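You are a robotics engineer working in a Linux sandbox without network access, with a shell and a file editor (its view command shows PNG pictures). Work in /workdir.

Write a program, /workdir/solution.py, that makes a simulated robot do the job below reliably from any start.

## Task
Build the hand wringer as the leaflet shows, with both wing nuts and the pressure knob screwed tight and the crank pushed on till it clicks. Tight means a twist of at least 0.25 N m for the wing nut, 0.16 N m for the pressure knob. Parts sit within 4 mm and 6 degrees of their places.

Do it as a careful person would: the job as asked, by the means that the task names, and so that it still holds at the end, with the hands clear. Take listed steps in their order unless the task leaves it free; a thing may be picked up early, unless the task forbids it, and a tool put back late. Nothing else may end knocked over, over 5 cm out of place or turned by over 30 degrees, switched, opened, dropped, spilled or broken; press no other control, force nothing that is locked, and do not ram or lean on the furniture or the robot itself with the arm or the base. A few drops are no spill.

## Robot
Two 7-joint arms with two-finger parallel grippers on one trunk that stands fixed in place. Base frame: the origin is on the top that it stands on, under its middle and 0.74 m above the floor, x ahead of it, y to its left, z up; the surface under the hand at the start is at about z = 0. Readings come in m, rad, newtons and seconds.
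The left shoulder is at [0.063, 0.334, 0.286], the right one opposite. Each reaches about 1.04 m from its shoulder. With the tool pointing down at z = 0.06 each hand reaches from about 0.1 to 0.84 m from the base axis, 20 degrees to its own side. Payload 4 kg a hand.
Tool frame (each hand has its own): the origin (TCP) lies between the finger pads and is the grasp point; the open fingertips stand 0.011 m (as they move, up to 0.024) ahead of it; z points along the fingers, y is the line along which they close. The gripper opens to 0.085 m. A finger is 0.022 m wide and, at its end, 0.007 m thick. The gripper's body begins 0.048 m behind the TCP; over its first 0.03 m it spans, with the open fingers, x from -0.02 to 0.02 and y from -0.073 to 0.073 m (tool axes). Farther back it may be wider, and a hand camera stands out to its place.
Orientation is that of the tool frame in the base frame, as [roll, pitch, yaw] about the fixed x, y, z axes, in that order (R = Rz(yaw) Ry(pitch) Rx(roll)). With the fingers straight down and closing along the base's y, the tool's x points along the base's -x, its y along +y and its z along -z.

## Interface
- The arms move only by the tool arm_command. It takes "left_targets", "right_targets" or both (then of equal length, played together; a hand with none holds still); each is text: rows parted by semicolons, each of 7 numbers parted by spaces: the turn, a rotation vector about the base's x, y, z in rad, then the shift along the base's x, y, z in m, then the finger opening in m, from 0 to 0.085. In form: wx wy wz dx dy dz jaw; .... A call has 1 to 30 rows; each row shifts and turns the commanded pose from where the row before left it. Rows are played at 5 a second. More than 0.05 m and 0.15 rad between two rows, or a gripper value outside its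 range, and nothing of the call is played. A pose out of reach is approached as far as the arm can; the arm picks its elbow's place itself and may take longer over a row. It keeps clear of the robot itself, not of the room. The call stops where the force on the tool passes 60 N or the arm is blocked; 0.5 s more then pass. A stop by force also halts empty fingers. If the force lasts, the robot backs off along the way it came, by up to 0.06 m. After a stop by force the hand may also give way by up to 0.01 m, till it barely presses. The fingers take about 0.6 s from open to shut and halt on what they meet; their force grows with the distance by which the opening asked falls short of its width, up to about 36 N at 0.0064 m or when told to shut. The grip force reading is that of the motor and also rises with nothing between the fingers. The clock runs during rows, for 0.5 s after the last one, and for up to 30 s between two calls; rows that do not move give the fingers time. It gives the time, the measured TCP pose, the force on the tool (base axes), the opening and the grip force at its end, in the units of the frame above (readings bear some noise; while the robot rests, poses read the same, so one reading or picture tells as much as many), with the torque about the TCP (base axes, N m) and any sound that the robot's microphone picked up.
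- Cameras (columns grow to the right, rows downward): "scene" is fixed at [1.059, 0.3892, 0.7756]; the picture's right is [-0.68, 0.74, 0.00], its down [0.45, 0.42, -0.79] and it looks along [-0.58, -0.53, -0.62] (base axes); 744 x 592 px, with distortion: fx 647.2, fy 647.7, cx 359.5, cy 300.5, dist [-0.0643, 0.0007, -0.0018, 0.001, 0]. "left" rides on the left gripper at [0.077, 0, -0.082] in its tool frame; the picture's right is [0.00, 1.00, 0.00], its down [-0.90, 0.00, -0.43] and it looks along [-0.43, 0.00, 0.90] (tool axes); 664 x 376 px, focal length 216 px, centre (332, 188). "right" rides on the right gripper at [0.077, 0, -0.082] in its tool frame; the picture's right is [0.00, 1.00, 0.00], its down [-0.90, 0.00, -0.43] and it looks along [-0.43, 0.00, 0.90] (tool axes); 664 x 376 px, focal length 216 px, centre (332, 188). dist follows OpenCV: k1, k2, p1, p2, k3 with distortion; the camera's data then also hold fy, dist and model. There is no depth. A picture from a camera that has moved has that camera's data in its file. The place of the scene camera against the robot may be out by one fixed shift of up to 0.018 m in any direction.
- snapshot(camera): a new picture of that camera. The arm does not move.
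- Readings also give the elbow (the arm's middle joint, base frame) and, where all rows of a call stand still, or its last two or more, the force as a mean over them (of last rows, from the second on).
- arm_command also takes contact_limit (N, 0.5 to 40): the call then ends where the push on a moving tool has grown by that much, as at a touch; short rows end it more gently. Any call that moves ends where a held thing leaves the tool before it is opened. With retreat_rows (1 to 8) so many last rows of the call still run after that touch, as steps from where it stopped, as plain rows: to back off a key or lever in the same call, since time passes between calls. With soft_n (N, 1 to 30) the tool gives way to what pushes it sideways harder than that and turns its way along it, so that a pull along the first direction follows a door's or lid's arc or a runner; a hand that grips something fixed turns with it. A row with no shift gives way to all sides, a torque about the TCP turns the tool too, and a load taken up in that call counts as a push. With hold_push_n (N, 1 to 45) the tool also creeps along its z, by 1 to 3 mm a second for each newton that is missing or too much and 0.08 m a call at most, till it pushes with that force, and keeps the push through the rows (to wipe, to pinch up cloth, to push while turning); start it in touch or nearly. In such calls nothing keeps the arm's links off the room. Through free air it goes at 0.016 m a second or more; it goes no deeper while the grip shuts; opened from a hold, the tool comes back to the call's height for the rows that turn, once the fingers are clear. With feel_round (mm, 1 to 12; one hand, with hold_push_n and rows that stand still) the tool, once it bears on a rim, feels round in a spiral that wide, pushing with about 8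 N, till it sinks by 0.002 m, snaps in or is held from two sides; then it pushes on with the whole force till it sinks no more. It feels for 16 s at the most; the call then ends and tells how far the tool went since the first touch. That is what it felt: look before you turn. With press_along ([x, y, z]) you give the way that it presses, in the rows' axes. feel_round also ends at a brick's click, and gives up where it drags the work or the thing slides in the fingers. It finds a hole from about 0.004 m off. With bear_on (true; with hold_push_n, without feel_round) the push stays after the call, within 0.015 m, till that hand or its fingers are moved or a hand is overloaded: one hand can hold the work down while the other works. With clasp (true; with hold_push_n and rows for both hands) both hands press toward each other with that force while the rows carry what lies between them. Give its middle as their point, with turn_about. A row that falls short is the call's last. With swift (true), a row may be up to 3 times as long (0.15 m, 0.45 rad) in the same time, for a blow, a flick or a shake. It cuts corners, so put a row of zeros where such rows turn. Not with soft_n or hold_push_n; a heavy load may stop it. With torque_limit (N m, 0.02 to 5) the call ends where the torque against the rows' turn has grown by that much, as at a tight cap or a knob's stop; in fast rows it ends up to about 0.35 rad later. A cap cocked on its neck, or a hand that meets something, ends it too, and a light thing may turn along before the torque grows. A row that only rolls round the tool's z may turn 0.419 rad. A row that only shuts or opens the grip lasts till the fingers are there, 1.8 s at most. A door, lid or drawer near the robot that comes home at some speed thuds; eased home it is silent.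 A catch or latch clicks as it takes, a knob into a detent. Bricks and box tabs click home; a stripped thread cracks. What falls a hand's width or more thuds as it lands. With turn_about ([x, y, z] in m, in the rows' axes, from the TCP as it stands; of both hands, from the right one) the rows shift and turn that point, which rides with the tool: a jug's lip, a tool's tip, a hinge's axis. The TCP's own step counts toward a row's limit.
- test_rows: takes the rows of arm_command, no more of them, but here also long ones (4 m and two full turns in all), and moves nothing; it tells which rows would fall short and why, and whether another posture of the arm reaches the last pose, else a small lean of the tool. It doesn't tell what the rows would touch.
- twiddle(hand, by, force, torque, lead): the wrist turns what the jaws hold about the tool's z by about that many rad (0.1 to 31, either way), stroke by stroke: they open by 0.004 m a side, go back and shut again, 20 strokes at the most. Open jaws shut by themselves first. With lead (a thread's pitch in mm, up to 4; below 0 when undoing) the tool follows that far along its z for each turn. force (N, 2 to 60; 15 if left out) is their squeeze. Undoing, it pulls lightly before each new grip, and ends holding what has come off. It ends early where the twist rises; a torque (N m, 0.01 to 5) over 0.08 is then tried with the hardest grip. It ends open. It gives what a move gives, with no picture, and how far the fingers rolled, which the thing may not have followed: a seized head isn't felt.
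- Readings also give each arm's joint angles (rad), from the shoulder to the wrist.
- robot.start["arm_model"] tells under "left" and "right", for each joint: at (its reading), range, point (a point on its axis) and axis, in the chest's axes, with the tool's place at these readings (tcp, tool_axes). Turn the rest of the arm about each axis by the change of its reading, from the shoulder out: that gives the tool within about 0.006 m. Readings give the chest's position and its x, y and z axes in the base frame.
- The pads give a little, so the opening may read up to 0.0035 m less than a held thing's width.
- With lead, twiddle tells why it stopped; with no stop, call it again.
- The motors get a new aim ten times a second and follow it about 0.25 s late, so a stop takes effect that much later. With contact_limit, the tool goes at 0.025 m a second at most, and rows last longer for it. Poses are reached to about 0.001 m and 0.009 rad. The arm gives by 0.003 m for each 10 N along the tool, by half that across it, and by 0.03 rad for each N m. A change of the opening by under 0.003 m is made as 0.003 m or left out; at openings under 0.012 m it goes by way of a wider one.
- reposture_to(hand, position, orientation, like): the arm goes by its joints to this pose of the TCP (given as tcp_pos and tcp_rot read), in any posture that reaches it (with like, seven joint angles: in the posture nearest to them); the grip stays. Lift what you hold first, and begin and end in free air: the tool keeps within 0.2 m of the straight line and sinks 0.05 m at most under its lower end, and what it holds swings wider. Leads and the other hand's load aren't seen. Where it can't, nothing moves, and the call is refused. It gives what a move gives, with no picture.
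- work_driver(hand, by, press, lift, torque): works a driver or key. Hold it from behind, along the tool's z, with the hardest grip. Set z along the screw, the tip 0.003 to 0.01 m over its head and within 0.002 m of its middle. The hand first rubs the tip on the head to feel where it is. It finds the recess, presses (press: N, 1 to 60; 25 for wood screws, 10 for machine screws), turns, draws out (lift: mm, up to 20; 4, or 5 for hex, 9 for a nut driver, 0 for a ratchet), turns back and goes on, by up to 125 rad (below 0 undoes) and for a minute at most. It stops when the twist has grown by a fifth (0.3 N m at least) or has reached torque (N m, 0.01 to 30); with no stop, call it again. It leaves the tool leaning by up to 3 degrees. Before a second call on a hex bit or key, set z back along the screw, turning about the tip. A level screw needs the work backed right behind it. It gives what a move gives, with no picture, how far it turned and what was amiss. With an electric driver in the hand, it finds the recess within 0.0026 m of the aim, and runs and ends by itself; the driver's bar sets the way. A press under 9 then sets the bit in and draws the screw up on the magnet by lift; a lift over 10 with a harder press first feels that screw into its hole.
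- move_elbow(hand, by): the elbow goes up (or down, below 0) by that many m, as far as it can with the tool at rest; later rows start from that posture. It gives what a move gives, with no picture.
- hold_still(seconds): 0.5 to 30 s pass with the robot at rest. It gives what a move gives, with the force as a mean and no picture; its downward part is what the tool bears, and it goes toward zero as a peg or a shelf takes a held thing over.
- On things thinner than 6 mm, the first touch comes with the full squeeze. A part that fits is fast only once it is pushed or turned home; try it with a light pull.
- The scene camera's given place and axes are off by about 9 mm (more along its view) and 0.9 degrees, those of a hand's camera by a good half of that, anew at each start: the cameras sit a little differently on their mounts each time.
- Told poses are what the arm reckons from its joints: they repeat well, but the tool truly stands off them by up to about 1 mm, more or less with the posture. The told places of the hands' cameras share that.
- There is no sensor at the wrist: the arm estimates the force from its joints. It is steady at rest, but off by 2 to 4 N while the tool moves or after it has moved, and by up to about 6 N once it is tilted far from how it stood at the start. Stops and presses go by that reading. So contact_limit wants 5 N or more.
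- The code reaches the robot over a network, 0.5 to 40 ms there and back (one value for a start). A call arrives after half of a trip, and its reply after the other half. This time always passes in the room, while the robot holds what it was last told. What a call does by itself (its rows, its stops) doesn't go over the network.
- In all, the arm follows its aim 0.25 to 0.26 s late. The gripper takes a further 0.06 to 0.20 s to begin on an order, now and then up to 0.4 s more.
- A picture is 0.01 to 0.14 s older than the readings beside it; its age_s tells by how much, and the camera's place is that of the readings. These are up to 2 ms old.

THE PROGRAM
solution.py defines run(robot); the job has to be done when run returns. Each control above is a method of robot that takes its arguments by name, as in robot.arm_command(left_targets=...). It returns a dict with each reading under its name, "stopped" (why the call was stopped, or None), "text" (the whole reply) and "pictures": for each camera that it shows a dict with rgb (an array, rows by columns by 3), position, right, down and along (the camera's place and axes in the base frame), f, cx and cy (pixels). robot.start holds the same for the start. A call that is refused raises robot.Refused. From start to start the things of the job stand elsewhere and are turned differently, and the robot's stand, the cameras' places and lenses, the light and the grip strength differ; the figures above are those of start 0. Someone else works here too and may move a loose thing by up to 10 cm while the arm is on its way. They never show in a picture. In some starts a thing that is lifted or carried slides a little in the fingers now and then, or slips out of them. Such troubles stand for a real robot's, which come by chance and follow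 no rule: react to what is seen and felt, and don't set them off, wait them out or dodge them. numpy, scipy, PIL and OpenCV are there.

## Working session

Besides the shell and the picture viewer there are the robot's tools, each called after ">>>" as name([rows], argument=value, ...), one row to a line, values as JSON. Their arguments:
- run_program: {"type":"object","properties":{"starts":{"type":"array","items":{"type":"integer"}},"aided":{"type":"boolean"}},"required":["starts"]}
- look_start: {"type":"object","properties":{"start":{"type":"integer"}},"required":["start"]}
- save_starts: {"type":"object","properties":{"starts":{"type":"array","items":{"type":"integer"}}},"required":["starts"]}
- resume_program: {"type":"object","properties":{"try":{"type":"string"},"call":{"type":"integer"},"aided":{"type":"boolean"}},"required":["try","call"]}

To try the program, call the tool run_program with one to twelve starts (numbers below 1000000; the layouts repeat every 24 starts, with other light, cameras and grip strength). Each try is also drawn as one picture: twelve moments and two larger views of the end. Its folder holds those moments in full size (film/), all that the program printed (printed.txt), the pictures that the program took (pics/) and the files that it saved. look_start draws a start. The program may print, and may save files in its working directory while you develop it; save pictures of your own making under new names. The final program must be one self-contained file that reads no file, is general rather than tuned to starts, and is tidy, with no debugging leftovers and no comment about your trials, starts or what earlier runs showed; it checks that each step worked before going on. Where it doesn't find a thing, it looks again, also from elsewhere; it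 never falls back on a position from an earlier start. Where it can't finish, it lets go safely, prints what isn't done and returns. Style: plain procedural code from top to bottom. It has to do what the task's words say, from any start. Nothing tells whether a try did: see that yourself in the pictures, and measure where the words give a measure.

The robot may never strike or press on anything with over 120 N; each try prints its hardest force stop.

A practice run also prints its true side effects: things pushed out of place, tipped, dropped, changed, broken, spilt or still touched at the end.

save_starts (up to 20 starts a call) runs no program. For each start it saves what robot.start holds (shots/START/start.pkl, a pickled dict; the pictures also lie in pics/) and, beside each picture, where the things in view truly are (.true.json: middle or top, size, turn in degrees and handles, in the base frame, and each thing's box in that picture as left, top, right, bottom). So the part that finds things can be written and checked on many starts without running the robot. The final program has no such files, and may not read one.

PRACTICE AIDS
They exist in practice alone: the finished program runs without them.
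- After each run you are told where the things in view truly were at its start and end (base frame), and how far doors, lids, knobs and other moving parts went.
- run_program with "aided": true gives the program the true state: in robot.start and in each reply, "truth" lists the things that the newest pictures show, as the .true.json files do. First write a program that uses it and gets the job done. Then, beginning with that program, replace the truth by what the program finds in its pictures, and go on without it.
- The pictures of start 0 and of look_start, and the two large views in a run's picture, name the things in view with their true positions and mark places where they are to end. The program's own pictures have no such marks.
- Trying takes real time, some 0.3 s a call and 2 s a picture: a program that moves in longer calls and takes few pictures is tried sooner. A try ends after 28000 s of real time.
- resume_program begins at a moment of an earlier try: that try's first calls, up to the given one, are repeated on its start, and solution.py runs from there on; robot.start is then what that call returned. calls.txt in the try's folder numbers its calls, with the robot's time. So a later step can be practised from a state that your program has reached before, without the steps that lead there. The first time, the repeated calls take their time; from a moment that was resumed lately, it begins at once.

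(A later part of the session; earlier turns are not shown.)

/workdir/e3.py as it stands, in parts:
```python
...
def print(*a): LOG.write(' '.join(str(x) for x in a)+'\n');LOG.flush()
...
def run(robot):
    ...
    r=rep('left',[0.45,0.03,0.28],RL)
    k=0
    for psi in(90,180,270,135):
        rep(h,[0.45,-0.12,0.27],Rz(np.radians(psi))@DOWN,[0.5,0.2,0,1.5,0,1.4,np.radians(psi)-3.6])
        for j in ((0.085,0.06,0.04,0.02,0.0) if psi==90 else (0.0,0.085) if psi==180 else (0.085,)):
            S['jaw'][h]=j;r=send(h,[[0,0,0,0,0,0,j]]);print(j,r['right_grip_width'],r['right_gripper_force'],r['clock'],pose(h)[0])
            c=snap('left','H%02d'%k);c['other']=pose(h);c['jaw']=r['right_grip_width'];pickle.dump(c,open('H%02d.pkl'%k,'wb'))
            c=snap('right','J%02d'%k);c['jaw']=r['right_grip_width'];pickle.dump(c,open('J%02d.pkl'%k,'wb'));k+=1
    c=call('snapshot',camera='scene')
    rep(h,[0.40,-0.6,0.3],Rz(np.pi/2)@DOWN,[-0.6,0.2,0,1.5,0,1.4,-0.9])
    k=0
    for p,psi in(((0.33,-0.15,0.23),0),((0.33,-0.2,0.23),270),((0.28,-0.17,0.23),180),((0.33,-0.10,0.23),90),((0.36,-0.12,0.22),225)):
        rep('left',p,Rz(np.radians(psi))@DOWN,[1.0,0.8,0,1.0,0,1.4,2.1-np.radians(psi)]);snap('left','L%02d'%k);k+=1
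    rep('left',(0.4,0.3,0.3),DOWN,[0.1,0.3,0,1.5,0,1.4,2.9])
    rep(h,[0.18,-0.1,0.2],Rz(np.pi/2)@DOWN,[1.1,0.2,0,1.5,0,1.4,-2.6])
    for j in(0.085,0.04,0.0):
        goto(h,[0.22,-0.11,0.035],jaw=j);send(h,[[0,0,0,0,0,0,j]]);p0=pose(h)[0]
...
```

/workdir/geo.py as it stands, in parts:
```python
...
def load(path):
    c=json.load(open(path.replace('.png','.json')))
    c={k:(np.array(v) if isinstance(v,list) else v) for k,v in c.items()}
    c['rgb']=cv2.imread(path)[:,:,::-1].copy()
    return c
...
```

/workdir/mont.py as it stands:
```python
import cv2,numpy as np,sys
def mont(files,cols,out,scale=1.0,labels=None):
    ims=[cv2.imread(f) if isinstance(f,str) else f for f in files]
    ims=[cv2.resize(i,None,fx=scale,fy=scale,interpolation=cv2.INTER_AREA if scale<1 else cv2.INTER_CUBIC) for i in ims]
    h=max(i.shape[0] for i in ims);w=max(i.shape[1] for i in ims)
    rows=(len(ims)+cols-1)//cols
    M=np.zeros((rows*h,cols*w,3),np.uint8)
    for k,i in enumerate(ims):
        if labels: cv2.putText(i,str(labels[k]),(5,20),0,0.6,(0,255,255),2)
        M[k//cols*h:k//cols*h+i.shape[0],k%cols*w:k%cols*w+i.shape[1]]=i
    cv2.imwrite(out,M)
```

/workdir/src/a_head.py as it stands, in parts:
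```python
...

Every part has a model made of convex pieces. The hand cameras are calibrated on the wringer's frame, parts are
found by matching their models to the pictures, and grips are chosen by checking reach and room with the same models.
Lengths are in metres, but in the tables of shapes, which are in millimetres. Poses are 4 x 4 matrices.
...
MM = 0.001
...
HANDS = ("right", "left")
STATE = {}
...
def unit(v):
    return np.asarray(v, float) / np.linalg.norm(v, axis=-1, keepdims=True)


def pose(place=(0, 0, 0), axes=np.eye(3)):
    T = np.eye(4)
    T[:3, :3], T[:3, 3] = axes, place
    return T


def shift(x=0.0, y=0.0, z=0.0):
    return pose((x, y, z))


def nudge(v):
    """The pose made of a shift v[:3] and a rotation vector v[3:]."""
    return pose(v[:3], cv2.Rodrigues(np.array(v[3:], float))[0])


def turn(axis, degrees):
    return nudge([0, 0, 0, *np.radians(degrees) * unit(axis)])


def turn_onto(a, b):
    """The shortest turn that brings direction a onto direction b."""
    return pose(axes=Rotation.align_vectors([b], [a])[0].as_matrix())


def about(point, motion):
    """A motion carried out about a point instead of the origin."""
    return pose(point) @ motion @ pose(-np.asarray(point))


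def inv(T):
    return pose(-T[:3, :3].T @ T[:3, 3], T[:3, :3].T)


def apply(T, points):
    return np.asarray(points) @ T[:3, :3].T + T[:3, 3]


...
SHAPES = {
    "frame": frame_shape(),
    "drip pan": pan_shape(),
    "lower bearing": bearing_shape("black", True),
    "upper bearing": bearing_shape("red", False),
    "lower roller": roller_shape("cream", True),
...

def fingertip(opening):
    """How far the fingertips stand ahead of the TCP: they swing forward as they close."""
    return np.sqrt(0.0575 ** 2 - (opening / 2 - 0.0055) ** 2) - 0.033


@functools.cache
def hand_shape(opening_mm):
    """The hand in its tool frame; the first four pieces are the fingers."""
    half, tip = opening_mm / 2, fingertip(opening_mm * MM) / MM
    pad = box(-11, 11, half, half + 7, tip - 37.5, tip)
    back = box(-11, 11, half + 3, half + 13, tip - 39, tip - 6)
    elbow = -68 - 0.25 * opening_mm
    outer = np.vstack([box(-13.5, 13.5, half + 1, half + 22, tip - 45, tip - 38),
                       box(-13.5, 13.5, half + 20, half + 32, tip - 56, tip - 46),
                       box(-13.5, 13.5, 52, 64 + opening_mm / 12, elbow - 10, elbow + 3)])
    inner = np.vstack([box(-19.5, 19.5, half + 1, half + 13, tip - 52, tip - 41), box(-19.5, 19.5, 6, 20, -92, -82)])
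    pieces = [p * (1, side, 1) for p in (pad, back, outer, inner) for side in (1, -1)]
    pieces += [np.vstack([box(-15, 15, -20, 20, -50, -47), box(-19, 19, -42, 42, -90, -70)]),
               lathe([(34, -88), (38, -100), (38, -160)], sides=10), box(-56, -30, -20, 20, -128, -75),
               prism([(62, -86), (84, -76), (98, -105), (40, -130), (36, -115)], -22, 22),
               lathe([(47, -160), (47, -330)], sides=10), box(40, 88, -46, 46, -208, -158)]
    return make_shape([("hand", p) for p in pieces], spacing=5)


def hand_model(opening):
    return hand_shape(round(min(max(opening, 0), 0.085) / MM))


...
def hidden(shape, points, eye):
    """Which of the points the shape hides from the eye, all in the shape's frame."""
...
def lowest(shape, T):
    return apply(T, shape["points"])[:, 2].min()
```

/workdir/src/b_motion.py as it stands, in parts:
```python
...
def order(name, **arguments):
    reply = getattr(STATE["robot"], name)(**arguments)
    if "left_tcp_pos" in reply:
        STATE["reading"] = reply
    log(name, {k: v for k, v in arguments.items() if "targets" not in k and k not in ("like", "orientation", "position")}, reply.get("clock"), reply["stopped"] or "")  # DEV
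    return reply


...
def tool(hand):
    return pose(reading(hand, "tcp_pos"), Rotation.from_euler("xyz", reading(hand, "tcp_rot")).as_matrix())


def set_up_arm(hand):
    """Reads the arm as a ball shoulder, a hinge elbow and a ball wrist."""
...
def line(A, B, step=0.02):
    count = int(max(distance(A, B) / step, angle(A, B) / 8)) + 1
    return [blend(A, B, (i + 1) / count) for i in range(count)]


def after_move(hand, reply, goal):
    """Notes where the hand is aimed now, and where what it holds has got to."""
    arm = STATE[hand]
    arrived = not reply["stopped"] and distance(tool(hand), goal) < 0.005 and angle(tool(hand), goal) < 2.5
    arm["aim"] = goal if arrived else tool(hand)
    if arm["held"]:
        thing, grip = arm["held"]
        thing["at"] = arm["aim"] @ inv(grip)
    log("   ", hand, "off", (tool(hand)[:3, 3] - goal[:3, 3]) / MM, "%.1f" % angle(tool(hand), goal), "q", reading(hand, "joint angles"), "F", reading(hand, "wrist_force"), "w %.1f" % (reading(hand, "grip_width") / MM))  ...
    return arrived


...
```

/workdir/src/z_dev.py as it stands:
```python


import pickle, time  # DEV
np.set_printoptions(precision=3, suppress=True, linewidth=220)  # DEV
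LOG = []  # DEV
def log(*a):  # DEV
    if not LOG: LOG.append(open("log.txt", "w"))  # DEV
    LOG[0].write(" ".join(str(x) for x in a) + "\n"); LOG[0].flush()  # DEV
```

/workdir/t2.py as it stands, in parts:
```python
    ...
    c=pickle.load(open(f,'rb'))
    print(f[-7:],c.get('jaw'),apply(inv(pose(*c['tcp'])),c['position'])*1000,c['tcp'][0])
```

```bash
cd /workdir && cat > src/c_sight.py <<'EOF'


# ---------------------------------------------------------------- pictures

CAMERA = shift(0.077, 0, -0.0815) @ turn(Y, -25.5) @ turn(Z, 90)
# Means and spreads of log(red / green), log(blue / green) and log(green), each less that of the wooden top.
TONES = {
    "wood": ((0.0, 0.0, -0.05), (0.065, 0.07, 0.35)),
    "green": ((-0.46, 0.08, -0.75), (0.14, 0.09, 0.33)),
    "red": ((0.72, 0.07, -1.05), (0.18, 0.12, 0.42)),
    "black": ((-0.07, 0.18, -1.2), (0.08, 0.13, 0.38)),
    "brown": ((0.15, 0.08, -0.72), (0.07, 0.09, 0.3)),
    "brass": ((0.07, -0.42, -0.65), (0.12, 0.22, 0.5)),
    "slate": ((-0.21, 0.35, -0.95), (0.08, 0.11, 0.33)),
    "steel": ((-0.14, 0.26, -0.2), (0.07, 0.1, 0.42)),
    "blue": ((-0.3, 0.44, -0.5), (0.07, 0.08, 0.35)),
    "cream": ((-0.09, 0.15, 0.0), (0.04, 0.05, 0.33)),
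}


def read_picture(hand, shot):
    u, _, vt = np.linalg.svd(np.array([shot["right"], shot["down"], shot["along"]]).T)
    rgb = shot["rgb"].astype(np.float32)
    red, green, blue = cv2.split(np.log(rgb + 10))
    tones = cv2.merge([red - green, blue - green, green])
    coarse = cv2.blur(tones, (3, 3))[::4, ::4].reshape(-1, 3)
    wood = coarse[(coarse[:, 0] > 0) & (coarse[:, 0] < 0.4) & (coarse[:, 1] < -0.15) & (coarse[:, 2] > 4.6)]
    arm = STATE[hand]
    if len(wood) > 0.1 * len(coarse) or "wood" not in arm:
        arm["wood"] = np.median(wood if len(wood) else coarse, axis=0)
    picture = {"hand": hand, "tool": pose(shot["position"], u @ vt) @ inv(CAMERA), "rgb": rgb,
               "tones": tones - arm["wood"],
               "lens": np.array([[shot["f"], 0, shot["cx"] - 0.5], [0, shot["f"], shot["cy"] - 0.5], [0, 0, 1]])}
    picture["hands"] = [(hand_model(reading(h, "grip_width")), picture["tool"] if h == hand else tool(h))
                        for h in HANDS]
    return picture


def take_picture(hand):
    shot = order("snapshot", camera=hand)["pictures"][hand]
    picture = read_picture(hand, shot)
    keep_picture(hand, shot, picture)  # DEV
    return picture


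def camera(picture):
    return picture["tool"] @ CAMERA @ STATE[picture["hand"]]["mount"]


def pixels(picture, points):
    """Where points, given in the camera's frame, fall in the picture."""
    return (points / np.maximum(points[:, 2:], 0.005)) @ picture["lens"][:2].T


def fill(canvas, points, value):
    outline = cv2.convexHull(np.round(points.clip(-5000, 5000) * 16).astype(np.int32))
    cv2.fillConvexPoly(canvas, outline, value, shift=4)


def open_view(picture, blockers):
    """1 where neither a hand nor one of these things covers the top, else 0."""
    free = np.ones(picture["rgb"].shape[:2], np.float32)
    to_camera = inv(camera(picture))
    for shape, T in picture["hands"] + [(SHAPES[thing["kind"]], thing["at"]) for thing in blockers]:
        for corners in shape["corners"]:
            points = apply(to_camera @ T, corners)
            if points[:, 2].min() > 0.005:
                fill(free, pixels(picture, points), 0)
    return cv2.erode(free, np.ones((3, 3)))


# ---------------------------------------------------------------- matching shapes, seen from above

def colour_shares(tones, colours):
    """For each of these colours, how likely every cell is to show it."""
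    odds = {colour: (1 + cv2.transform(np.square((tones - np.float32(mean)) / np.float32(spread)), np.ones((1, 3))) / 5)
            ** -4 / np.float32(np.prod(spread)) for colour, (mean, spread) in TONES.items()}
    rest = 0.25 * sum(odds.values()) + odds["wood"] + 0.01
    return {colour: odds[colour] / (0.75 * odds[colour] + rest - (colour == "wood") * odds["wood"]) for colour in colours}


def edge_field(image, faint):
    """Two maps that hold the edges' doubled angle; edges much stronger than faint count as one."""
    image = cv2.GaussianBlur(image, (0, 0), 0.7)
    gx, gy = (cv2.Sobel(image, cv2.CV_32F, *way, scale=0.125).reshape(*image.shape[:2], -1) for way in ((1, 0), (0, 1)))
    power = np.sum(gx * gx + gy * gy, 2) + faint ** 2
    return {"cos": np.sum(gx * gx - gy * gy, 2) / power, "sin": np.sum(2 * gx * gy, 2) / power}


def ground_maps(picture, free, middle, half, cell, colours):
    """Colours and edges of the picture, laid on the level square of 2 half + 1 cells about middle."""
    size = 2 * half + 1
    C = camera(picture)
    step = cell / 2
    low = np.asarray(middle) - (size - 0.5) * step * np.array([1, 1, 0])
    plane = np.array([[step, 0, low[0]], [0, step, low[1]], [0, 0, low[2]], [0, 0, 1]])
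    H = picture["lens"] @ inv(C)[:3] @ plane
    flat = cv2.warpPerspective(np.dstack([picture["tones"], free]), H, (2 * size, 2 * size),
                               flags=cv2.INTER_LINEAR | cv2.WARP_INVERSE_MAP)
    flat = cv2.resize(flat, (size, size), interpolation=cv2.INTER_AREA)
    cells = 2 * np.arange(size)
    ahead = H[2, 0] * cells + H[2, 1] * cells[:, None] + H[2, 2] > 0.02
    seen = cv2.erode(np.float32((flat[..., 3] > 0.99) & ahead), np.ones((3, 3)))
    tones = np.ascontiguousarray(flat[..., :3])
    maps = colour_shares(tones, colours) | edge_field(tones, 0.04)
    return {name: np.float32(values * seen) for name, values in maps.items()}, seen


def stencil(shape, T, eye, middle, cell):
    """What the shape at T adds to the ground maps of a camera at eye, as weights about middle."""
    def cast(points):
        points = apply(T, points)
        return (eye + (points - eye) * (eye[2] - middle[2]) / (eye[2] - points[:, 2:]).clip(0.02) - middle)[:, :2] / cell

    half = min(int(np.abs(cast(shape["points"])).max()) + 5, 150)
    names = list(dict.fromkeys(shape["colours"]))
    labels = np.zeros((6 * half + 3, 6 * half + 3), np.uint8)
    local_eye = apply(inv(T), eye)
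    for piece in np.argsort([-np.linalg.norm(corners.mean(0) - local_eye) for corners in shape["corners"]]):
        fill(labels, 3 * (cast(shape["corners"][piece]) + half) + 1, names.index(shape["colours"][piece]) + 1)
    masks = {name: cv2.resize(np.float32(labels == i + 1), None, fx=1 / 3, fy=1 / 3, interpolation=cv2.INTER_AREA)
             for i, name in enumerate(names)}
    for place, normal, radius in shape["holes"]:
        if normal @ unit(local_eye - place) > 0.5:
            labels = cv2.circle(labels, np.round(3 * (cast(place[None])[0] + half) + 1).astype(int),
                                round(3 * radius / cell), 9, -1)
    sketch = cv2.resize(np.float32(labels), None, fx=1 / 3, fy=1 / 3, interpolation=cv2.INTER_AREA)
    weights = edge_field(sketch, 0.2)
    total = np.hypot(weights["cos"], weights["sin"]).sum() + 1e-6
    weights = {name: values / total for name, values in weights.items()}
    body = sum(masks.values())
    roots = {name: np.sqrt(mask.sum() + 1e-6) for name, mask in masks.items()}
    ring = cv2.dilate(body, np.ones((7, 7))) - cv2.dilate(body, np.ones((3, 3)))
    for name, mask in masks.items():
        share = roots[name] / sum(roots.values())
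        weights[name] = share * (mask / roots[name] ** 2 - (name != "wood") * ring / (ring.sum() + 1e-6))
    return weights, body / (body.sum() + 1e-6)


def correlate(values, weights, reach):
    """The weighted sums of a map, for every shift of the weights by up to reach cells from its middle."""
    keep = reach + len(weights) // 2
    spare = len(values) // 2 - keep
    values = values[spare:spare + 2 * keep + 1, spare:spare + 2 * keep + 1] if spare >= 0 else np.pad(values, -spare)
    return cv2.matchTemplate(values, np.float32(weights), cv2.TM_CCORR)


def resting(kind, down, place, yaw):
    """The pose of a thing that lies with this direction of its own pointing down, its middle over place."""
    shape = SHAPES[kind]
    T = turn(Z, yaw) @ (turn(X, 180) if down[2] == 1 else turn_onto(down, -Z)) @ pose(-shape["middle"])
    return shift(place[0], place[1], place[2] - lowest(shape, T)) @ T


def rest_poses(kind, place, floor, degrees):
    return [resting(kind, down, (place[0], place[1], floor), yaw) for down, period in RESTS[kind]
            for yaw in np.linspace(0, period, int(period / degrees) + 1, endpoint=False)]


def sweep(kind, pictures, middle, reach, blockers, count):
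    """The likeliest places of a kind within reach of middle, judged from all the pictures laid over each other."""
    shape = SHAPES[kind]
    cell = 0.002 if shape["radius"] < 0.14 and reach < 0.3 else 0.003
    middle = np.array([middle[0], middle[1], LEVELS[kind]])
    cells = int(reach / cell)
    half = cells + int(shape["radius"] / cell) + 6
    grid = np.arange(-half, half + 1) * cell
    sums, total = {}, 1e-3
    for picture in pictures:
        maps, seen = ground_maps(picture, open_view(picture, blockers), middle, half, cell, set(shape["colours"]))
        x, y, z = camera(picture)[:3, 3] - middle
        weight = np.float32(seen * (z * z / ((grid - x) ** 2 + (grid[:, None] - y) ** 2 + z * z)) ** 3)
        sums = {name: sums.get(name, 0) + values * weight for name, values in maps.items()}
        total = total + weight
    maps = {name: values / total for name, values in sums.items()}
    poses = rest_poses(kind, middle, 0, np.degrees(0.009 / shape["radius"]))
    best, which = np.full((2 * cells + 1,) * 2, -1.0, np.float32), np.zeros((2 * cells + 1,) * 2, int)
    for number, T in enumerate(poses):
        weights = stencil(shape, T, middle + 50 * Z, middle, cell)[0]
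        score = sum(correlate(maps[name], values, cells) for name, values in weights.items())
        which[score > best] = number
        best = np.maximum(best, score)
    places = []
    for _ in range(count):
        row, column = np.unravel_index(best.argmax(), best.shape)
        places.append(shift((column - cells) * cell, (row - cells) * cell) @ poses[which[row, column]])
        log("  sweep", kind, "%.2f" % best.max(), apply(places[-1], shape["middle"]))  # DEV
        cv2.circle(best, (int(column), int(row)), int(0.025 / cell), -1, -1)
    return places


def match(kind, poses, pictures, blockers, reach):
    """Slides each of the poses over the pictures by up to reach; gives (score, pose) pairs, the best first."""
    shape = SHAPES[kind]
    cell = float(np.clip(shape["radius"] / 40, 0.0012, 0.004))
    middle = apply(poses[0], shape["middle"])
    middle[2] = min(middle[2], LEVELS[kind]) if kind == "frame" else middle[2]
    cells = int(reach / cell)
    views = [(camera(picture)[:3, 3], *ground_maps(picture, open_view(picture, blockers), middle,
                                                   cells + int(1.7 * shape["radius"] / cell) + 8, cell,
                                                   set(shape["colours"]))) for picture in pictures]
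    found = []
    for T in poses:
        score, cover = 0, 0
        for eye, maps, seen in views:
            weights, body = stencil(shape, T, eye, middle, cell)
            score = score + sum(correlate(maps[name], values, cells) for name, values in weights.items())
            cover = cover + correlate(seen, body, cells)
        score = score / np.maximum(cover, 0.6 * len(views))
        row, column = np.unravel_index(score.argmax(), score.shape)
        found.append((float(score.max()), shift((column - cells) * cell, (row - cells) * cell) @ T))
    return sorted(found, key=lambda pair: -pair[0])


# ---------------------------------------------------------------- fitting edges

def visible_edges(picture, shape, T, C, blockers):
    """The edge samples of a shape at T that a camera at C sees."""
    eye = apply(inv(T), C[:3, 3])
    front = [np.sum((eye - shape["at"]) * shape[normal], 1) > 0 for normal in ("n1", "n2")]
    index = np.flatnonzero((front[0] != front[1]) | (front[0] & front[1] & shape["sharp"]))
    points = apply(inv(C) @ T, shape["at"][index])
    spot = pixels(picture, points)
    index = index[(points[:, 2] > 0.02) & np.all((spot > 4) & (spot < np.subtract(picture["rgb"].shape[1::-1], 5)), 1)]
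    for other, B in [(shape, T), *blockers]:
        points, eye = apply(inv(B) @ T, shape["at"][index]), apply(inv(B), C[:3, 3])
        if len(index) and np.linalg.norm(np.cross(unit(points - eye), other["middle"] - eye), axis=1).min() < other["radius"]:
            index = index[~hidden(other, points, eye)]
    return index


def trace_edges(picture, shape, T, C, blockers, radius):
    """Seeks the picture's edge across each visible sample: gives samples, spots found, normals, weights, lengths."""
    index = visible_edges(picture, shape, T, C, blockers)
    if not len(index):
        return np.zeros((0, 3)), np.zeros((0, 2)), np.zeros((0, 2)), np.zeros(0), np.zeros(0)
    points = shape["at"][index]
    spot = pixels(picture, apply(inv(C) @ T, points))
    along = pixels(picture, apply(inv(C) @ T, points + 1e-4 * shape["tangent"][index])) - spot
    length = np.minimum(np.linalg.norm(along, axis=1) * 1e4 * shape["length"][index], 4)
    along = unit(along + 1e-12)
    across = along[:, ::-1] * (-1, 1)
    steps = np.arange(-radius - 1, radius + 1.01, 0.5)
    profile = sum(cv2.remap(picture["rgb"], np.float32((spot + k * along)[:, None] + steps[:, None] * across[:, None]),
                            None, cv2.INTER_CUBIC, borderMode=cv2.BORDER_REPLICATE) for k in (-1, 0, 1)) / 3
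    slope, steps = np.linalg.norm(profile[:, 2:] - profile[:, :-2], axis=2), steps[1:-1]
    inner = slope[:, 1:-1]
    merit = np.minimum(inner, 40) * np.exp(-0.5 * (steps[1:-1] / (0.6 * radius)) ** 2) * (
        (inner >= slope[:, 2:]) & (inner > slope[:, :-2]))
    peak, rows = merit.argmax(1) + 1, np.arange(len(index))
    before, top, after = slope[rows, peak - 1], slope[rows, peak], slope[rows, peak + 1]
    offset = steps[peak] + (0.25 * (before - after) / np.minimum(before - 2 * top + after, -1e-6)).clip(-0.5, 0.5)
    strength = ((top - 5) / 20).clip(0, 1) * (merit.max(1) > 0)
    return points, spot + offset[:, None] * across, across, strength, length


def fit_edges(scene, spread, radii):
    """Finds the offsets, each expected within its spread, at which the shapes' edges lie on those of the pictures.

    scene(offsets) lists (picture, shape, its pose, the camera's pose, what may hide it). Gives the offsets, the share
    of the edges that were found, and the offsets' uncertainty.
    """
    spread = np.asarray(spread, float)
    x = np.zeros(len(spread))
    for radius in radii:
        traces = [trace_edges(*view, radius) for view in scene(x * spread)]

        def misses(values):
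            return np.concatenate([np.sum((pixels(picture, apply(inv(C) @ T, points)) - spots) * across, 1)
                                   for (picture, _, T, C, _), (points, spots, across, _, _)
                                   in zip(scene(values * spread), traces)])

        strength, length = (np.concatenate([trace[k] for trace in traces]) for k in (3, 4))
        start = misses(x)
        slopes = np.array([(misses(x + 0.01 * e) - start) / 0.01 for e in np.eye(len(x))]).T
        change = np.zeros(len(x))
        for _ in range(6):
            weight = strength * length / 3 / (1 + ((start + slopes @ change) / (0.35 * radius)) ** 2) ** 2
            weight = weight / (0.5 + 0.15 * radius) ** 2
            stiffness = slopes.T @ (slopes * weight[:, None]) + np.eye(len(x))
            change = -np.linalg.solve(stiffness, slopes.T @ (weight * start) + x)
        x = x + change
    found = np.sum(length * np.sqrt(strength) * np.exp(-0.5 * ((start + slopes @ change) / 0.6) ** 2))
    return x * spread, found / max(length.sum(), 30), np.sqrt(np.diag(np.linalg.inv(stiffness))) * spread


def models(things):
    return [(SHAPES[thing["kind"]], thing["at"]) for thing in things]


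def fit_pose(kind, T, pictures, blockers, spread=(0.004, 0.004, 0.004, 0.03, 0.03, 0.15), radii=(5, 3, 2, 1.5)):
    """Refines the pose of a thing at rest; gives the pose and the share of its edges that were found."""
    shape = SHAPES[kind]
    middle = apply(T, shape["middle"])

    def moved(offsets):
        return about(middle, nudge(offsets)) @ T

    views = [(picture, camera(picture), picture["hands"] + models(blockers)) for picture in pictures]
    offsets, share, _ = fit_edges(lambda x: [(p, shape, moved(x), C, hiding) for p, C, hiding in views], spread, radii)
    return moved(offsets), share


def calibrate(hand, pictures, frame):
    """Finds how the camera sits on the hand from pictures of the frame; gives the frame's pose for this hand."""
    arm = STATE[hand]
    mount = arm["mount"]

    def scene(x):
        T = frame @ nudge(x[6:])
        return [(p, SHAPES["frame"], T, p["tool"] @ CAMERA @ mount @ nudge(x[:6]), p["hands"]) for p in pictures]

    offsets, share, _ = fit_edges(scene, [0.006] * 3 + [0.012] * 3 + [0.01, 0.01, 0.001, 0.002, 0.002, 0.05],
                                  (12, 10, 8, 6, 5, 4, 3, 2, 1.5))
    arm["mount"] = mount @ nudge(offsets[:6])
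    log("calibrated", hand, offsets[:3] / MM, offsets[3:6], offsets[6:9] / MM, offsets[9:], share)  # DEV
    return frame @ nudge(offsets[6:]), share
EOF
python3 - <<'EOF'
s=open('/workdir/src/a_head.py').read()
s=s.replace('''

def fingertip(opening):''','''# The ways each kind can lie: which of its own directions points down, and the turn after which it looks the same.
BEARING_RESTS = [(-Z, 180), (Z, 180), (X, 360), (Y, 360)]
RESTS = {
    "frame": [(-Z, 360)], "rack": [(-Z, 360)], "drip pan": [(-Z, 180)], "feed board": [(-Z, 180)],
    "lower bearing": BEARING_RESTS, "upper bearing": BEARING_RESTS, "washer": [(-Z, 1)],
    "lower roller": [(-Z, 360)], "upper roller": [(-Z, 180)], "top bar": [(-Z, 180)],
    "leaf spring": [(-Z, 180), (X, 360)],
    "wing nut": [(-Z, 180), (Z, 180), (unit((0, 1, 0.1)), 360)],
    "pressure knob": [(X, 360), (Z, 1), (unit((1, 0, -0.39)), 360)],
    "crank": [(X, 360), (-X, 360), (-Y, 360)],
}
# The height at which a kind's outline is sought when it lies on the top.
LEVELS = {"frame": 0.015, "rack": 0.006, "drip pan": 0.018, "feed board": 0.01, "lower bearing": 0.015,
          "upper bearing": 0.015, "washer": 0.018, "lower roller": 0.026, "upper roller": 0.026, "top bar": 0.011,
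          "leaf spring": 0.012, "wing nut": 0.01, "pressure knob": 0.02, "crank": 0.013}


def fingertip(opening):''')
open('/workdir/src/a_head.py','w').write(s)
EOF
cat >> src/z_dev.py <<'EOF'
def keep_picture(hand, shot, picture):  # DEV
    n = STATE["count"] = STATE.get("count", -1) + 1  # DEV
    picture["number"] = n  # DEV
    state = {"things": [{"kind": t["kind"], "at": t["at"]} for t in STATE["things"]], "mount": STATE[hand]["mount"]}  # DEV
    reading = {k: v for k, v in STATE["reading"].items() if k not in ("pictures", "text", "truth", "arm_model")}  # DEV
    shot = dict(shot); shot["rgb"] = cv2.imencode(".png", shot["rgb"])[1]  # DEV
    pickle.dump({"hand": hand, "shot": shot, "reading": reading, "state": state}, open("P%03d.pkl" % n, "wb"))  # DEV
    log("picture", n, hand, "cam-aim", (picture["tool"][:3, 3] - STATE[hand]["aim"][:3, 3]) / MM, "cam-tcp", (picture["tool"][:3, 3] - tool(hand)[:3, 3]) / MM)  # DEV
EOF
cat > dev.py <<'EOF'
import glob,os,sys
for f in sorted(glob.glob('/workdir/src/*.py')): exec(compile(open(f).read(),f,'exec'))
from mont import mont
VERB=[False]
def log(*a):
    if VERB[0]:print(*a)
def boot(i=0):
    STATE.clear();STATE['reading']=pickle.load(open(f'shots/{i%24}/start.pkl','rb'));STATE['things']=[]
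    for h in HANDS:set_up_arm(h)
def oldpic(f,hand='right'):
    c=pickle.load(open(f,'rb'));p=read_picture(hand,c);p['hands']=p['hands'][HANDS.index(hand):][:1];return p
def loadpic(run,n,state=False):
    d=pickle.load(open(glob.glob(f'runs/{run}*/P%03d.pkl'%n)[0],'rb'));d['shot']['rgb']=cv2.imdecode(d['shot']['rgb'],1)
    STATE['reading']={**STATE['reading'],**d['reading']}
    if state:STATE['things']=d['state']['things'];STATE[d['hand']]['mount']=d['state']['mount']
    p=read_picture(d['hand'],d['shot']);p['number']=n;return p
def draw(p,items,s=2,roi=None,C=None,gain=1.3,pad=12):
    C=camera(p) if C is None else C
    im=(255*(p['rgb'][:,:,::-1]/255.)**(1/gain)).astype(np.uint8)
    im=cv2.resize(im,None,fx=s,fy=s,interpolation=cv2.INTER_CUBIC);U=[]
    items=[(SHAPES[k] if isinstance(k,str) else k,T) for k,T in items]
    for shape,T in items:
        i=visible_edges(p,shape,T,C,[])
        if not len(i):continue
        d=shape['tangent'][i]*shape['length'][i][:,None]*0.25
        A,B=(pixels(p,apply(inv(C)@T,shape['at'][i]+k*d)) for k in(-1,1));U.append(A)
        for a,b in zip(A,B):cv2.line(im,tuple((((a+.5)*s-.5)*16).astype(int)),tuple((((b+.5)*s-.5)*16).astype(int)),(255,0,255),1,cv2.LINE_AA,4)
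    if roi=='auto' and U:
        U=np.vstack(U);lo=np.maximum(U.min(0)-pad,0).astype(int);hi=(U.max(0)+pad).astype(int);roi=(*lo,*(hi-lo))
    if roi and roi!='auto': im=im[roi[1]*s:(roi[1]+roi[3])*s,roi[0]*s:(roi[0]+roi[2])*s]
    return np.ascontiguousarray(im)
def yaw_of(T):return np.degrees(np.arctan2(T[1,0],T[0,0]))
EOF
cat > t3.py <<'EOF'
exec(open('dev.py').read());VERB[0]=True
boot(0)
P=[oldpic('runs/004_start0/R%02d.pkl'%k) for k in(0,1,2,6,7,11)]
t=time.time();pl=sweep('frame',P[:3],(0.35,-0.3),0.35,[],2);print(time.time()-t)
T=pl[0];mid=SHAPES['frame']['middle']
poses=[about(apply(T,mid),turn(Z,a+b))@T for a in(0,180) for b in(-3,0,3)]
t=time.time();m=match('frame',poses,P[:3],[],0.03);print(time.time()-t)
for s,T in m:print(s,T[:3,3],yaw_of(T))
t=time.time();F,sh=calibrate('right',P,m[0][1]);print(time.time()-t,F[:3,3],yaw_of(F))
fr={'kind':'frame','at':F}
for k in RESTS:
    if k=='frame':continue
    t=time.time();pl=sweep(k,P,(0.35,-0.3),0.62,[fr],3);print(time.time()-t)
EOF
python3 t3.py
```

```text
  sweep frame 1.11 [ 0.338 -0.288  0.097]
  sweep frame 0.78 [ 0.338 -0.321  0.097]
0.9032683372497559
0.2391815185546875
1.321927785873413 [ 0.325 -0.288  0.   ] 0.0
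1.0815993547439575 [ 0.326 -0.283  0.   ] -3.0000000000000004
0.8999020457267761 [ 0.318 -0.289  0.   ] 3.0000000000000004
0.7007426023483276 [ 0.351 -0.288  0.   ] 180.0
0.6729885935783386 [ 0.35  -0.287  0.   ] -177.00000000000003
0.6727424263954163 [ 0.35  -0.289  0.   ] 177.0
calibrated right [0. 0. 0.] [0. 0. 0.] [0. 0. 0.] [0. 0. 0.] 0.0
0.29210805892944336 [ 0.325 -0.288  0.   ] 0.0
  sweep rack 1.32 [ 0.338 -0.702  0.017]
  sweep rack 1.31 [ 0.569 -0.114  0.017]
  sweep rack 1.31 [0.368 0.021 0.017]
0.5832037925720215
  sweep drip pan 1.17 [0.482 0.207 0.011]
  sweep drip pan 1.02 [0.47  0.186 0.011]
  sweep drip pan 0.80 [0.503 0.195 0.011]
0.4618997573852539
  sweep feed board 1.37 [ 0.311 -0.039  0.005]
  sweep feed board 1.31 [ 0.335 -0.033  0.005]
  sweep feed board 1.28 [ 0.287 -0.048  0.005]
0.5166699886322021
  sweep lower bearing 1.04 [ 0.455 -0.255  0.019]
  sweep lower bearing 1.00 [ 0.452 -0.408  0.013]
  sweep lower bearing 0.98 [ 0.365 -0.459  0.019]
0.40541553497314453
  sweep upper bearing 1.12 [ 0.575 -0.597  0.013]
  sweep upper bearing 1.05 [ 0.551 -0.531  0.013]
  sweep upper bearing 0.89 [ 0.551 -0.6    0.019]
0.4047720432281494
  sweep washer 1.05 [ 0.56  -0.222  0.001]
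  sweep washer 0.96 [ 0.56  -0.276  0.001]
  sweep washer 0.76 [ 0.353 -0.768  0.001]
0.23557043075561523
  sweep lower roller 1.15 [ 0.362 -0.537  0.02 ]
  sweep lower roller 1.03 [ 0.398 -0.534  0.02 ]
  sweep lower roller 0.84 [ 0.335 -0.537  0.02 ]
1.336993932723999
  sweep upper roller 0.98 [ 0.383 -0.618  0.02 ]
  sweep upper roller 0.75 [ 0.38  -0.534  0.02 ]
  sweep upper roller 0.74 [ 0.182 -0.516  0.02 ]
0.5690715312957764
  sweep top bar 0.94 [ 0.353 -0.762  0.01 ]
  sweep top bar 0.70 [ 0.383 -0.753  0.01 ]
  sweep top bar 0.63 [ 0.407 -0.75   0.01 ]
0.5874655246734619
  sweep leaf spring 1.09 [0.374 0.069 0.01 ]
  sweep leaf spring 1.06 [0.35  0.072 0.01 ]
  sweep leaf spring 1.05 [0.401 0.069 0.01 ]
0.9149088859558105
  sweep wing nut 1.37 [ 0.356 -0.78   0.011]
  sweep wing nut 1.15 [ 0.488 -0.345  0.011]
  sweep wing nut 0.84 [ 0.494 -0.147  0.009]
0.3669734001159668
  sweep pressure knob 1.20 [ 0.467 -0.252  0.012]
  sweep pressure knob 0.82 [ 0.446 -0.267  0.012]
  sweep pressure knob 0.81 [ 0.365 -0.456  0.025]
0.5426352024078369
  sweep crank 1.24 [0.554 0.024 0.012]
  sweep crank 1.07 [ 0.554 -0.003  0.034]
  sweep crank 1.03 [ 0.458 -0.732  0.012]
0.8141298294067383
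```

```bash
cd /workdir && python3 - <<'EOF'
s=open('src/a_head.py').read()
s=s.replace('''def hand_shape(opening_mm):
    """The hand in its tool frame; the first four pieces are the fingers."""''','''def hand_shape(opening_mm, count):
    """So many pieces of the hand, in its tool frame: first the fingers, then the palm, the camera and the wrist."""''')
s=s.replace('for p in pieces], spacing=5)','for p in pieces[:count]], spacing=5)')
s=s.replace('''def hand_model(opening):
    return hand_shape(round(min(max(opening, 0), 0.085) / MM))''','''def hand_model(opening, whole=True):
    return hand_shape(round(min(max(float(opening), 0), 0.085) / MM), 14 if whole else 9)''')
open('src/a_head.py','w').write(s)
s=open('src/c_sight.py').read()
s=s.replace('''[(hand_model(reading(h, "grip_width")), picture["tool"] if h == hand else tool(h))''','''[(hand_model(reading(h, "grip_width"), h != hand), picture["tool"] if h == hand else tool(h))''')
s=s.replace('''    weights = {name: values / total for name, values in weights.items()}''','''    weights = {name: 1.5 * (values - cv2.GaussianBlur(values, (0, 0), 2.5)) / total for name, values in weights.items()}''')
open('src/c_sight.py','w').write(s)
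EOF
cat >> t3.py <<'EOF'
ims=[]
for p in P[:2]:
    free=open_view(p,[fr]);maps,seen=ground_maps(p,free,np.array([0.4,-0.2,0.008]),170,0.002,['wood','steel','black'])
    ims.append(np.uint8(np.dstack([127+127*maps['cos'],127+127*maps['sin'],255*np.hypot(maps['cos'],maps['sin'])]).clip(0,255)))
    ims.append(np.uint8(np.dstack([maps['steel'],maps['wood'],maps['black']])*255))
ims=[cv2.resize(i,None,fx=2,fy=2) for i in ims]
ims+= [draw(p,[('frame',F)]+p['hands'],1) for p in P[:2]]
mont(ims,2,'v/a.png')
EOF
python3 t3.py | grep -v '^[0-9.]*$' | head -24
```

```text
  sweep frame 0.93 [ 0.338 -0.288  0.097]
  sweep frame 0.67 [ 0.338 -0.321  0.097]
1.160409927368164 [ 0.325 -0.288  0.   ] 0.0
0.8773621916770935 [ 0.326 -0.283  0.   ] -3.0000000000000004
0.7400956153869629 [ 0.318 -0.289  0.   ] 3.0000000000000004
0.5969453454017639 [ 0.351 -0.288  0.   ] 180.0
0.560131847858429 [ 0.35  -0.289  0.   ] 177.0
0.5533607006072998 [ 0.354 -0.283  0.   ] -177.00000000000003
calibrated right [-1.15  -1.185  1.219] [ 0.003 -0.003 -0.011] [-0.557 -1.572  0.059] [ 0.002 -0.001  0.001] 0.837404580526894
0.4656410217285156 [ 0.325 -0.29   0.   ] 0.08033618045761731
  sweep rack 1.20 [ 0.572 -0.378  0.017]
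  sweep rack 1.19 [ 0.572 -0.417  0.017]
  sweep rack 1.17 [ 0.572 -0.333  0.017]
  sweep drip pan 0.81 [0.479 0.204 0.011]
  sweep drip pan 0.64 [0.467 0.177 0.011]
  sweep drip pan 0.53 [0.503 0.195 0.011]
  sweep feed board 1.22 [ 0.311 -0.042  0.005]
  sweep feed board 1.16 [ 0.575 -0.387  0.005]
  sweep feed board 1.15 [ 0.233 -0.291  0.005]
  sweep lower bearing 1.07 [ 0.452 -0.411  0.013]
  sweep lower bearing 1.05 [ 0.455 -0.255  0.019]
  sweep lower bearing 0.97 [ 0.368 -0.459  0.019]
  sweep upper bearing 1.10 [ 0.578 -0.597  0.013]
  sweep upper bearing 1.09 [ 0.554 -0.528  0.013]
```

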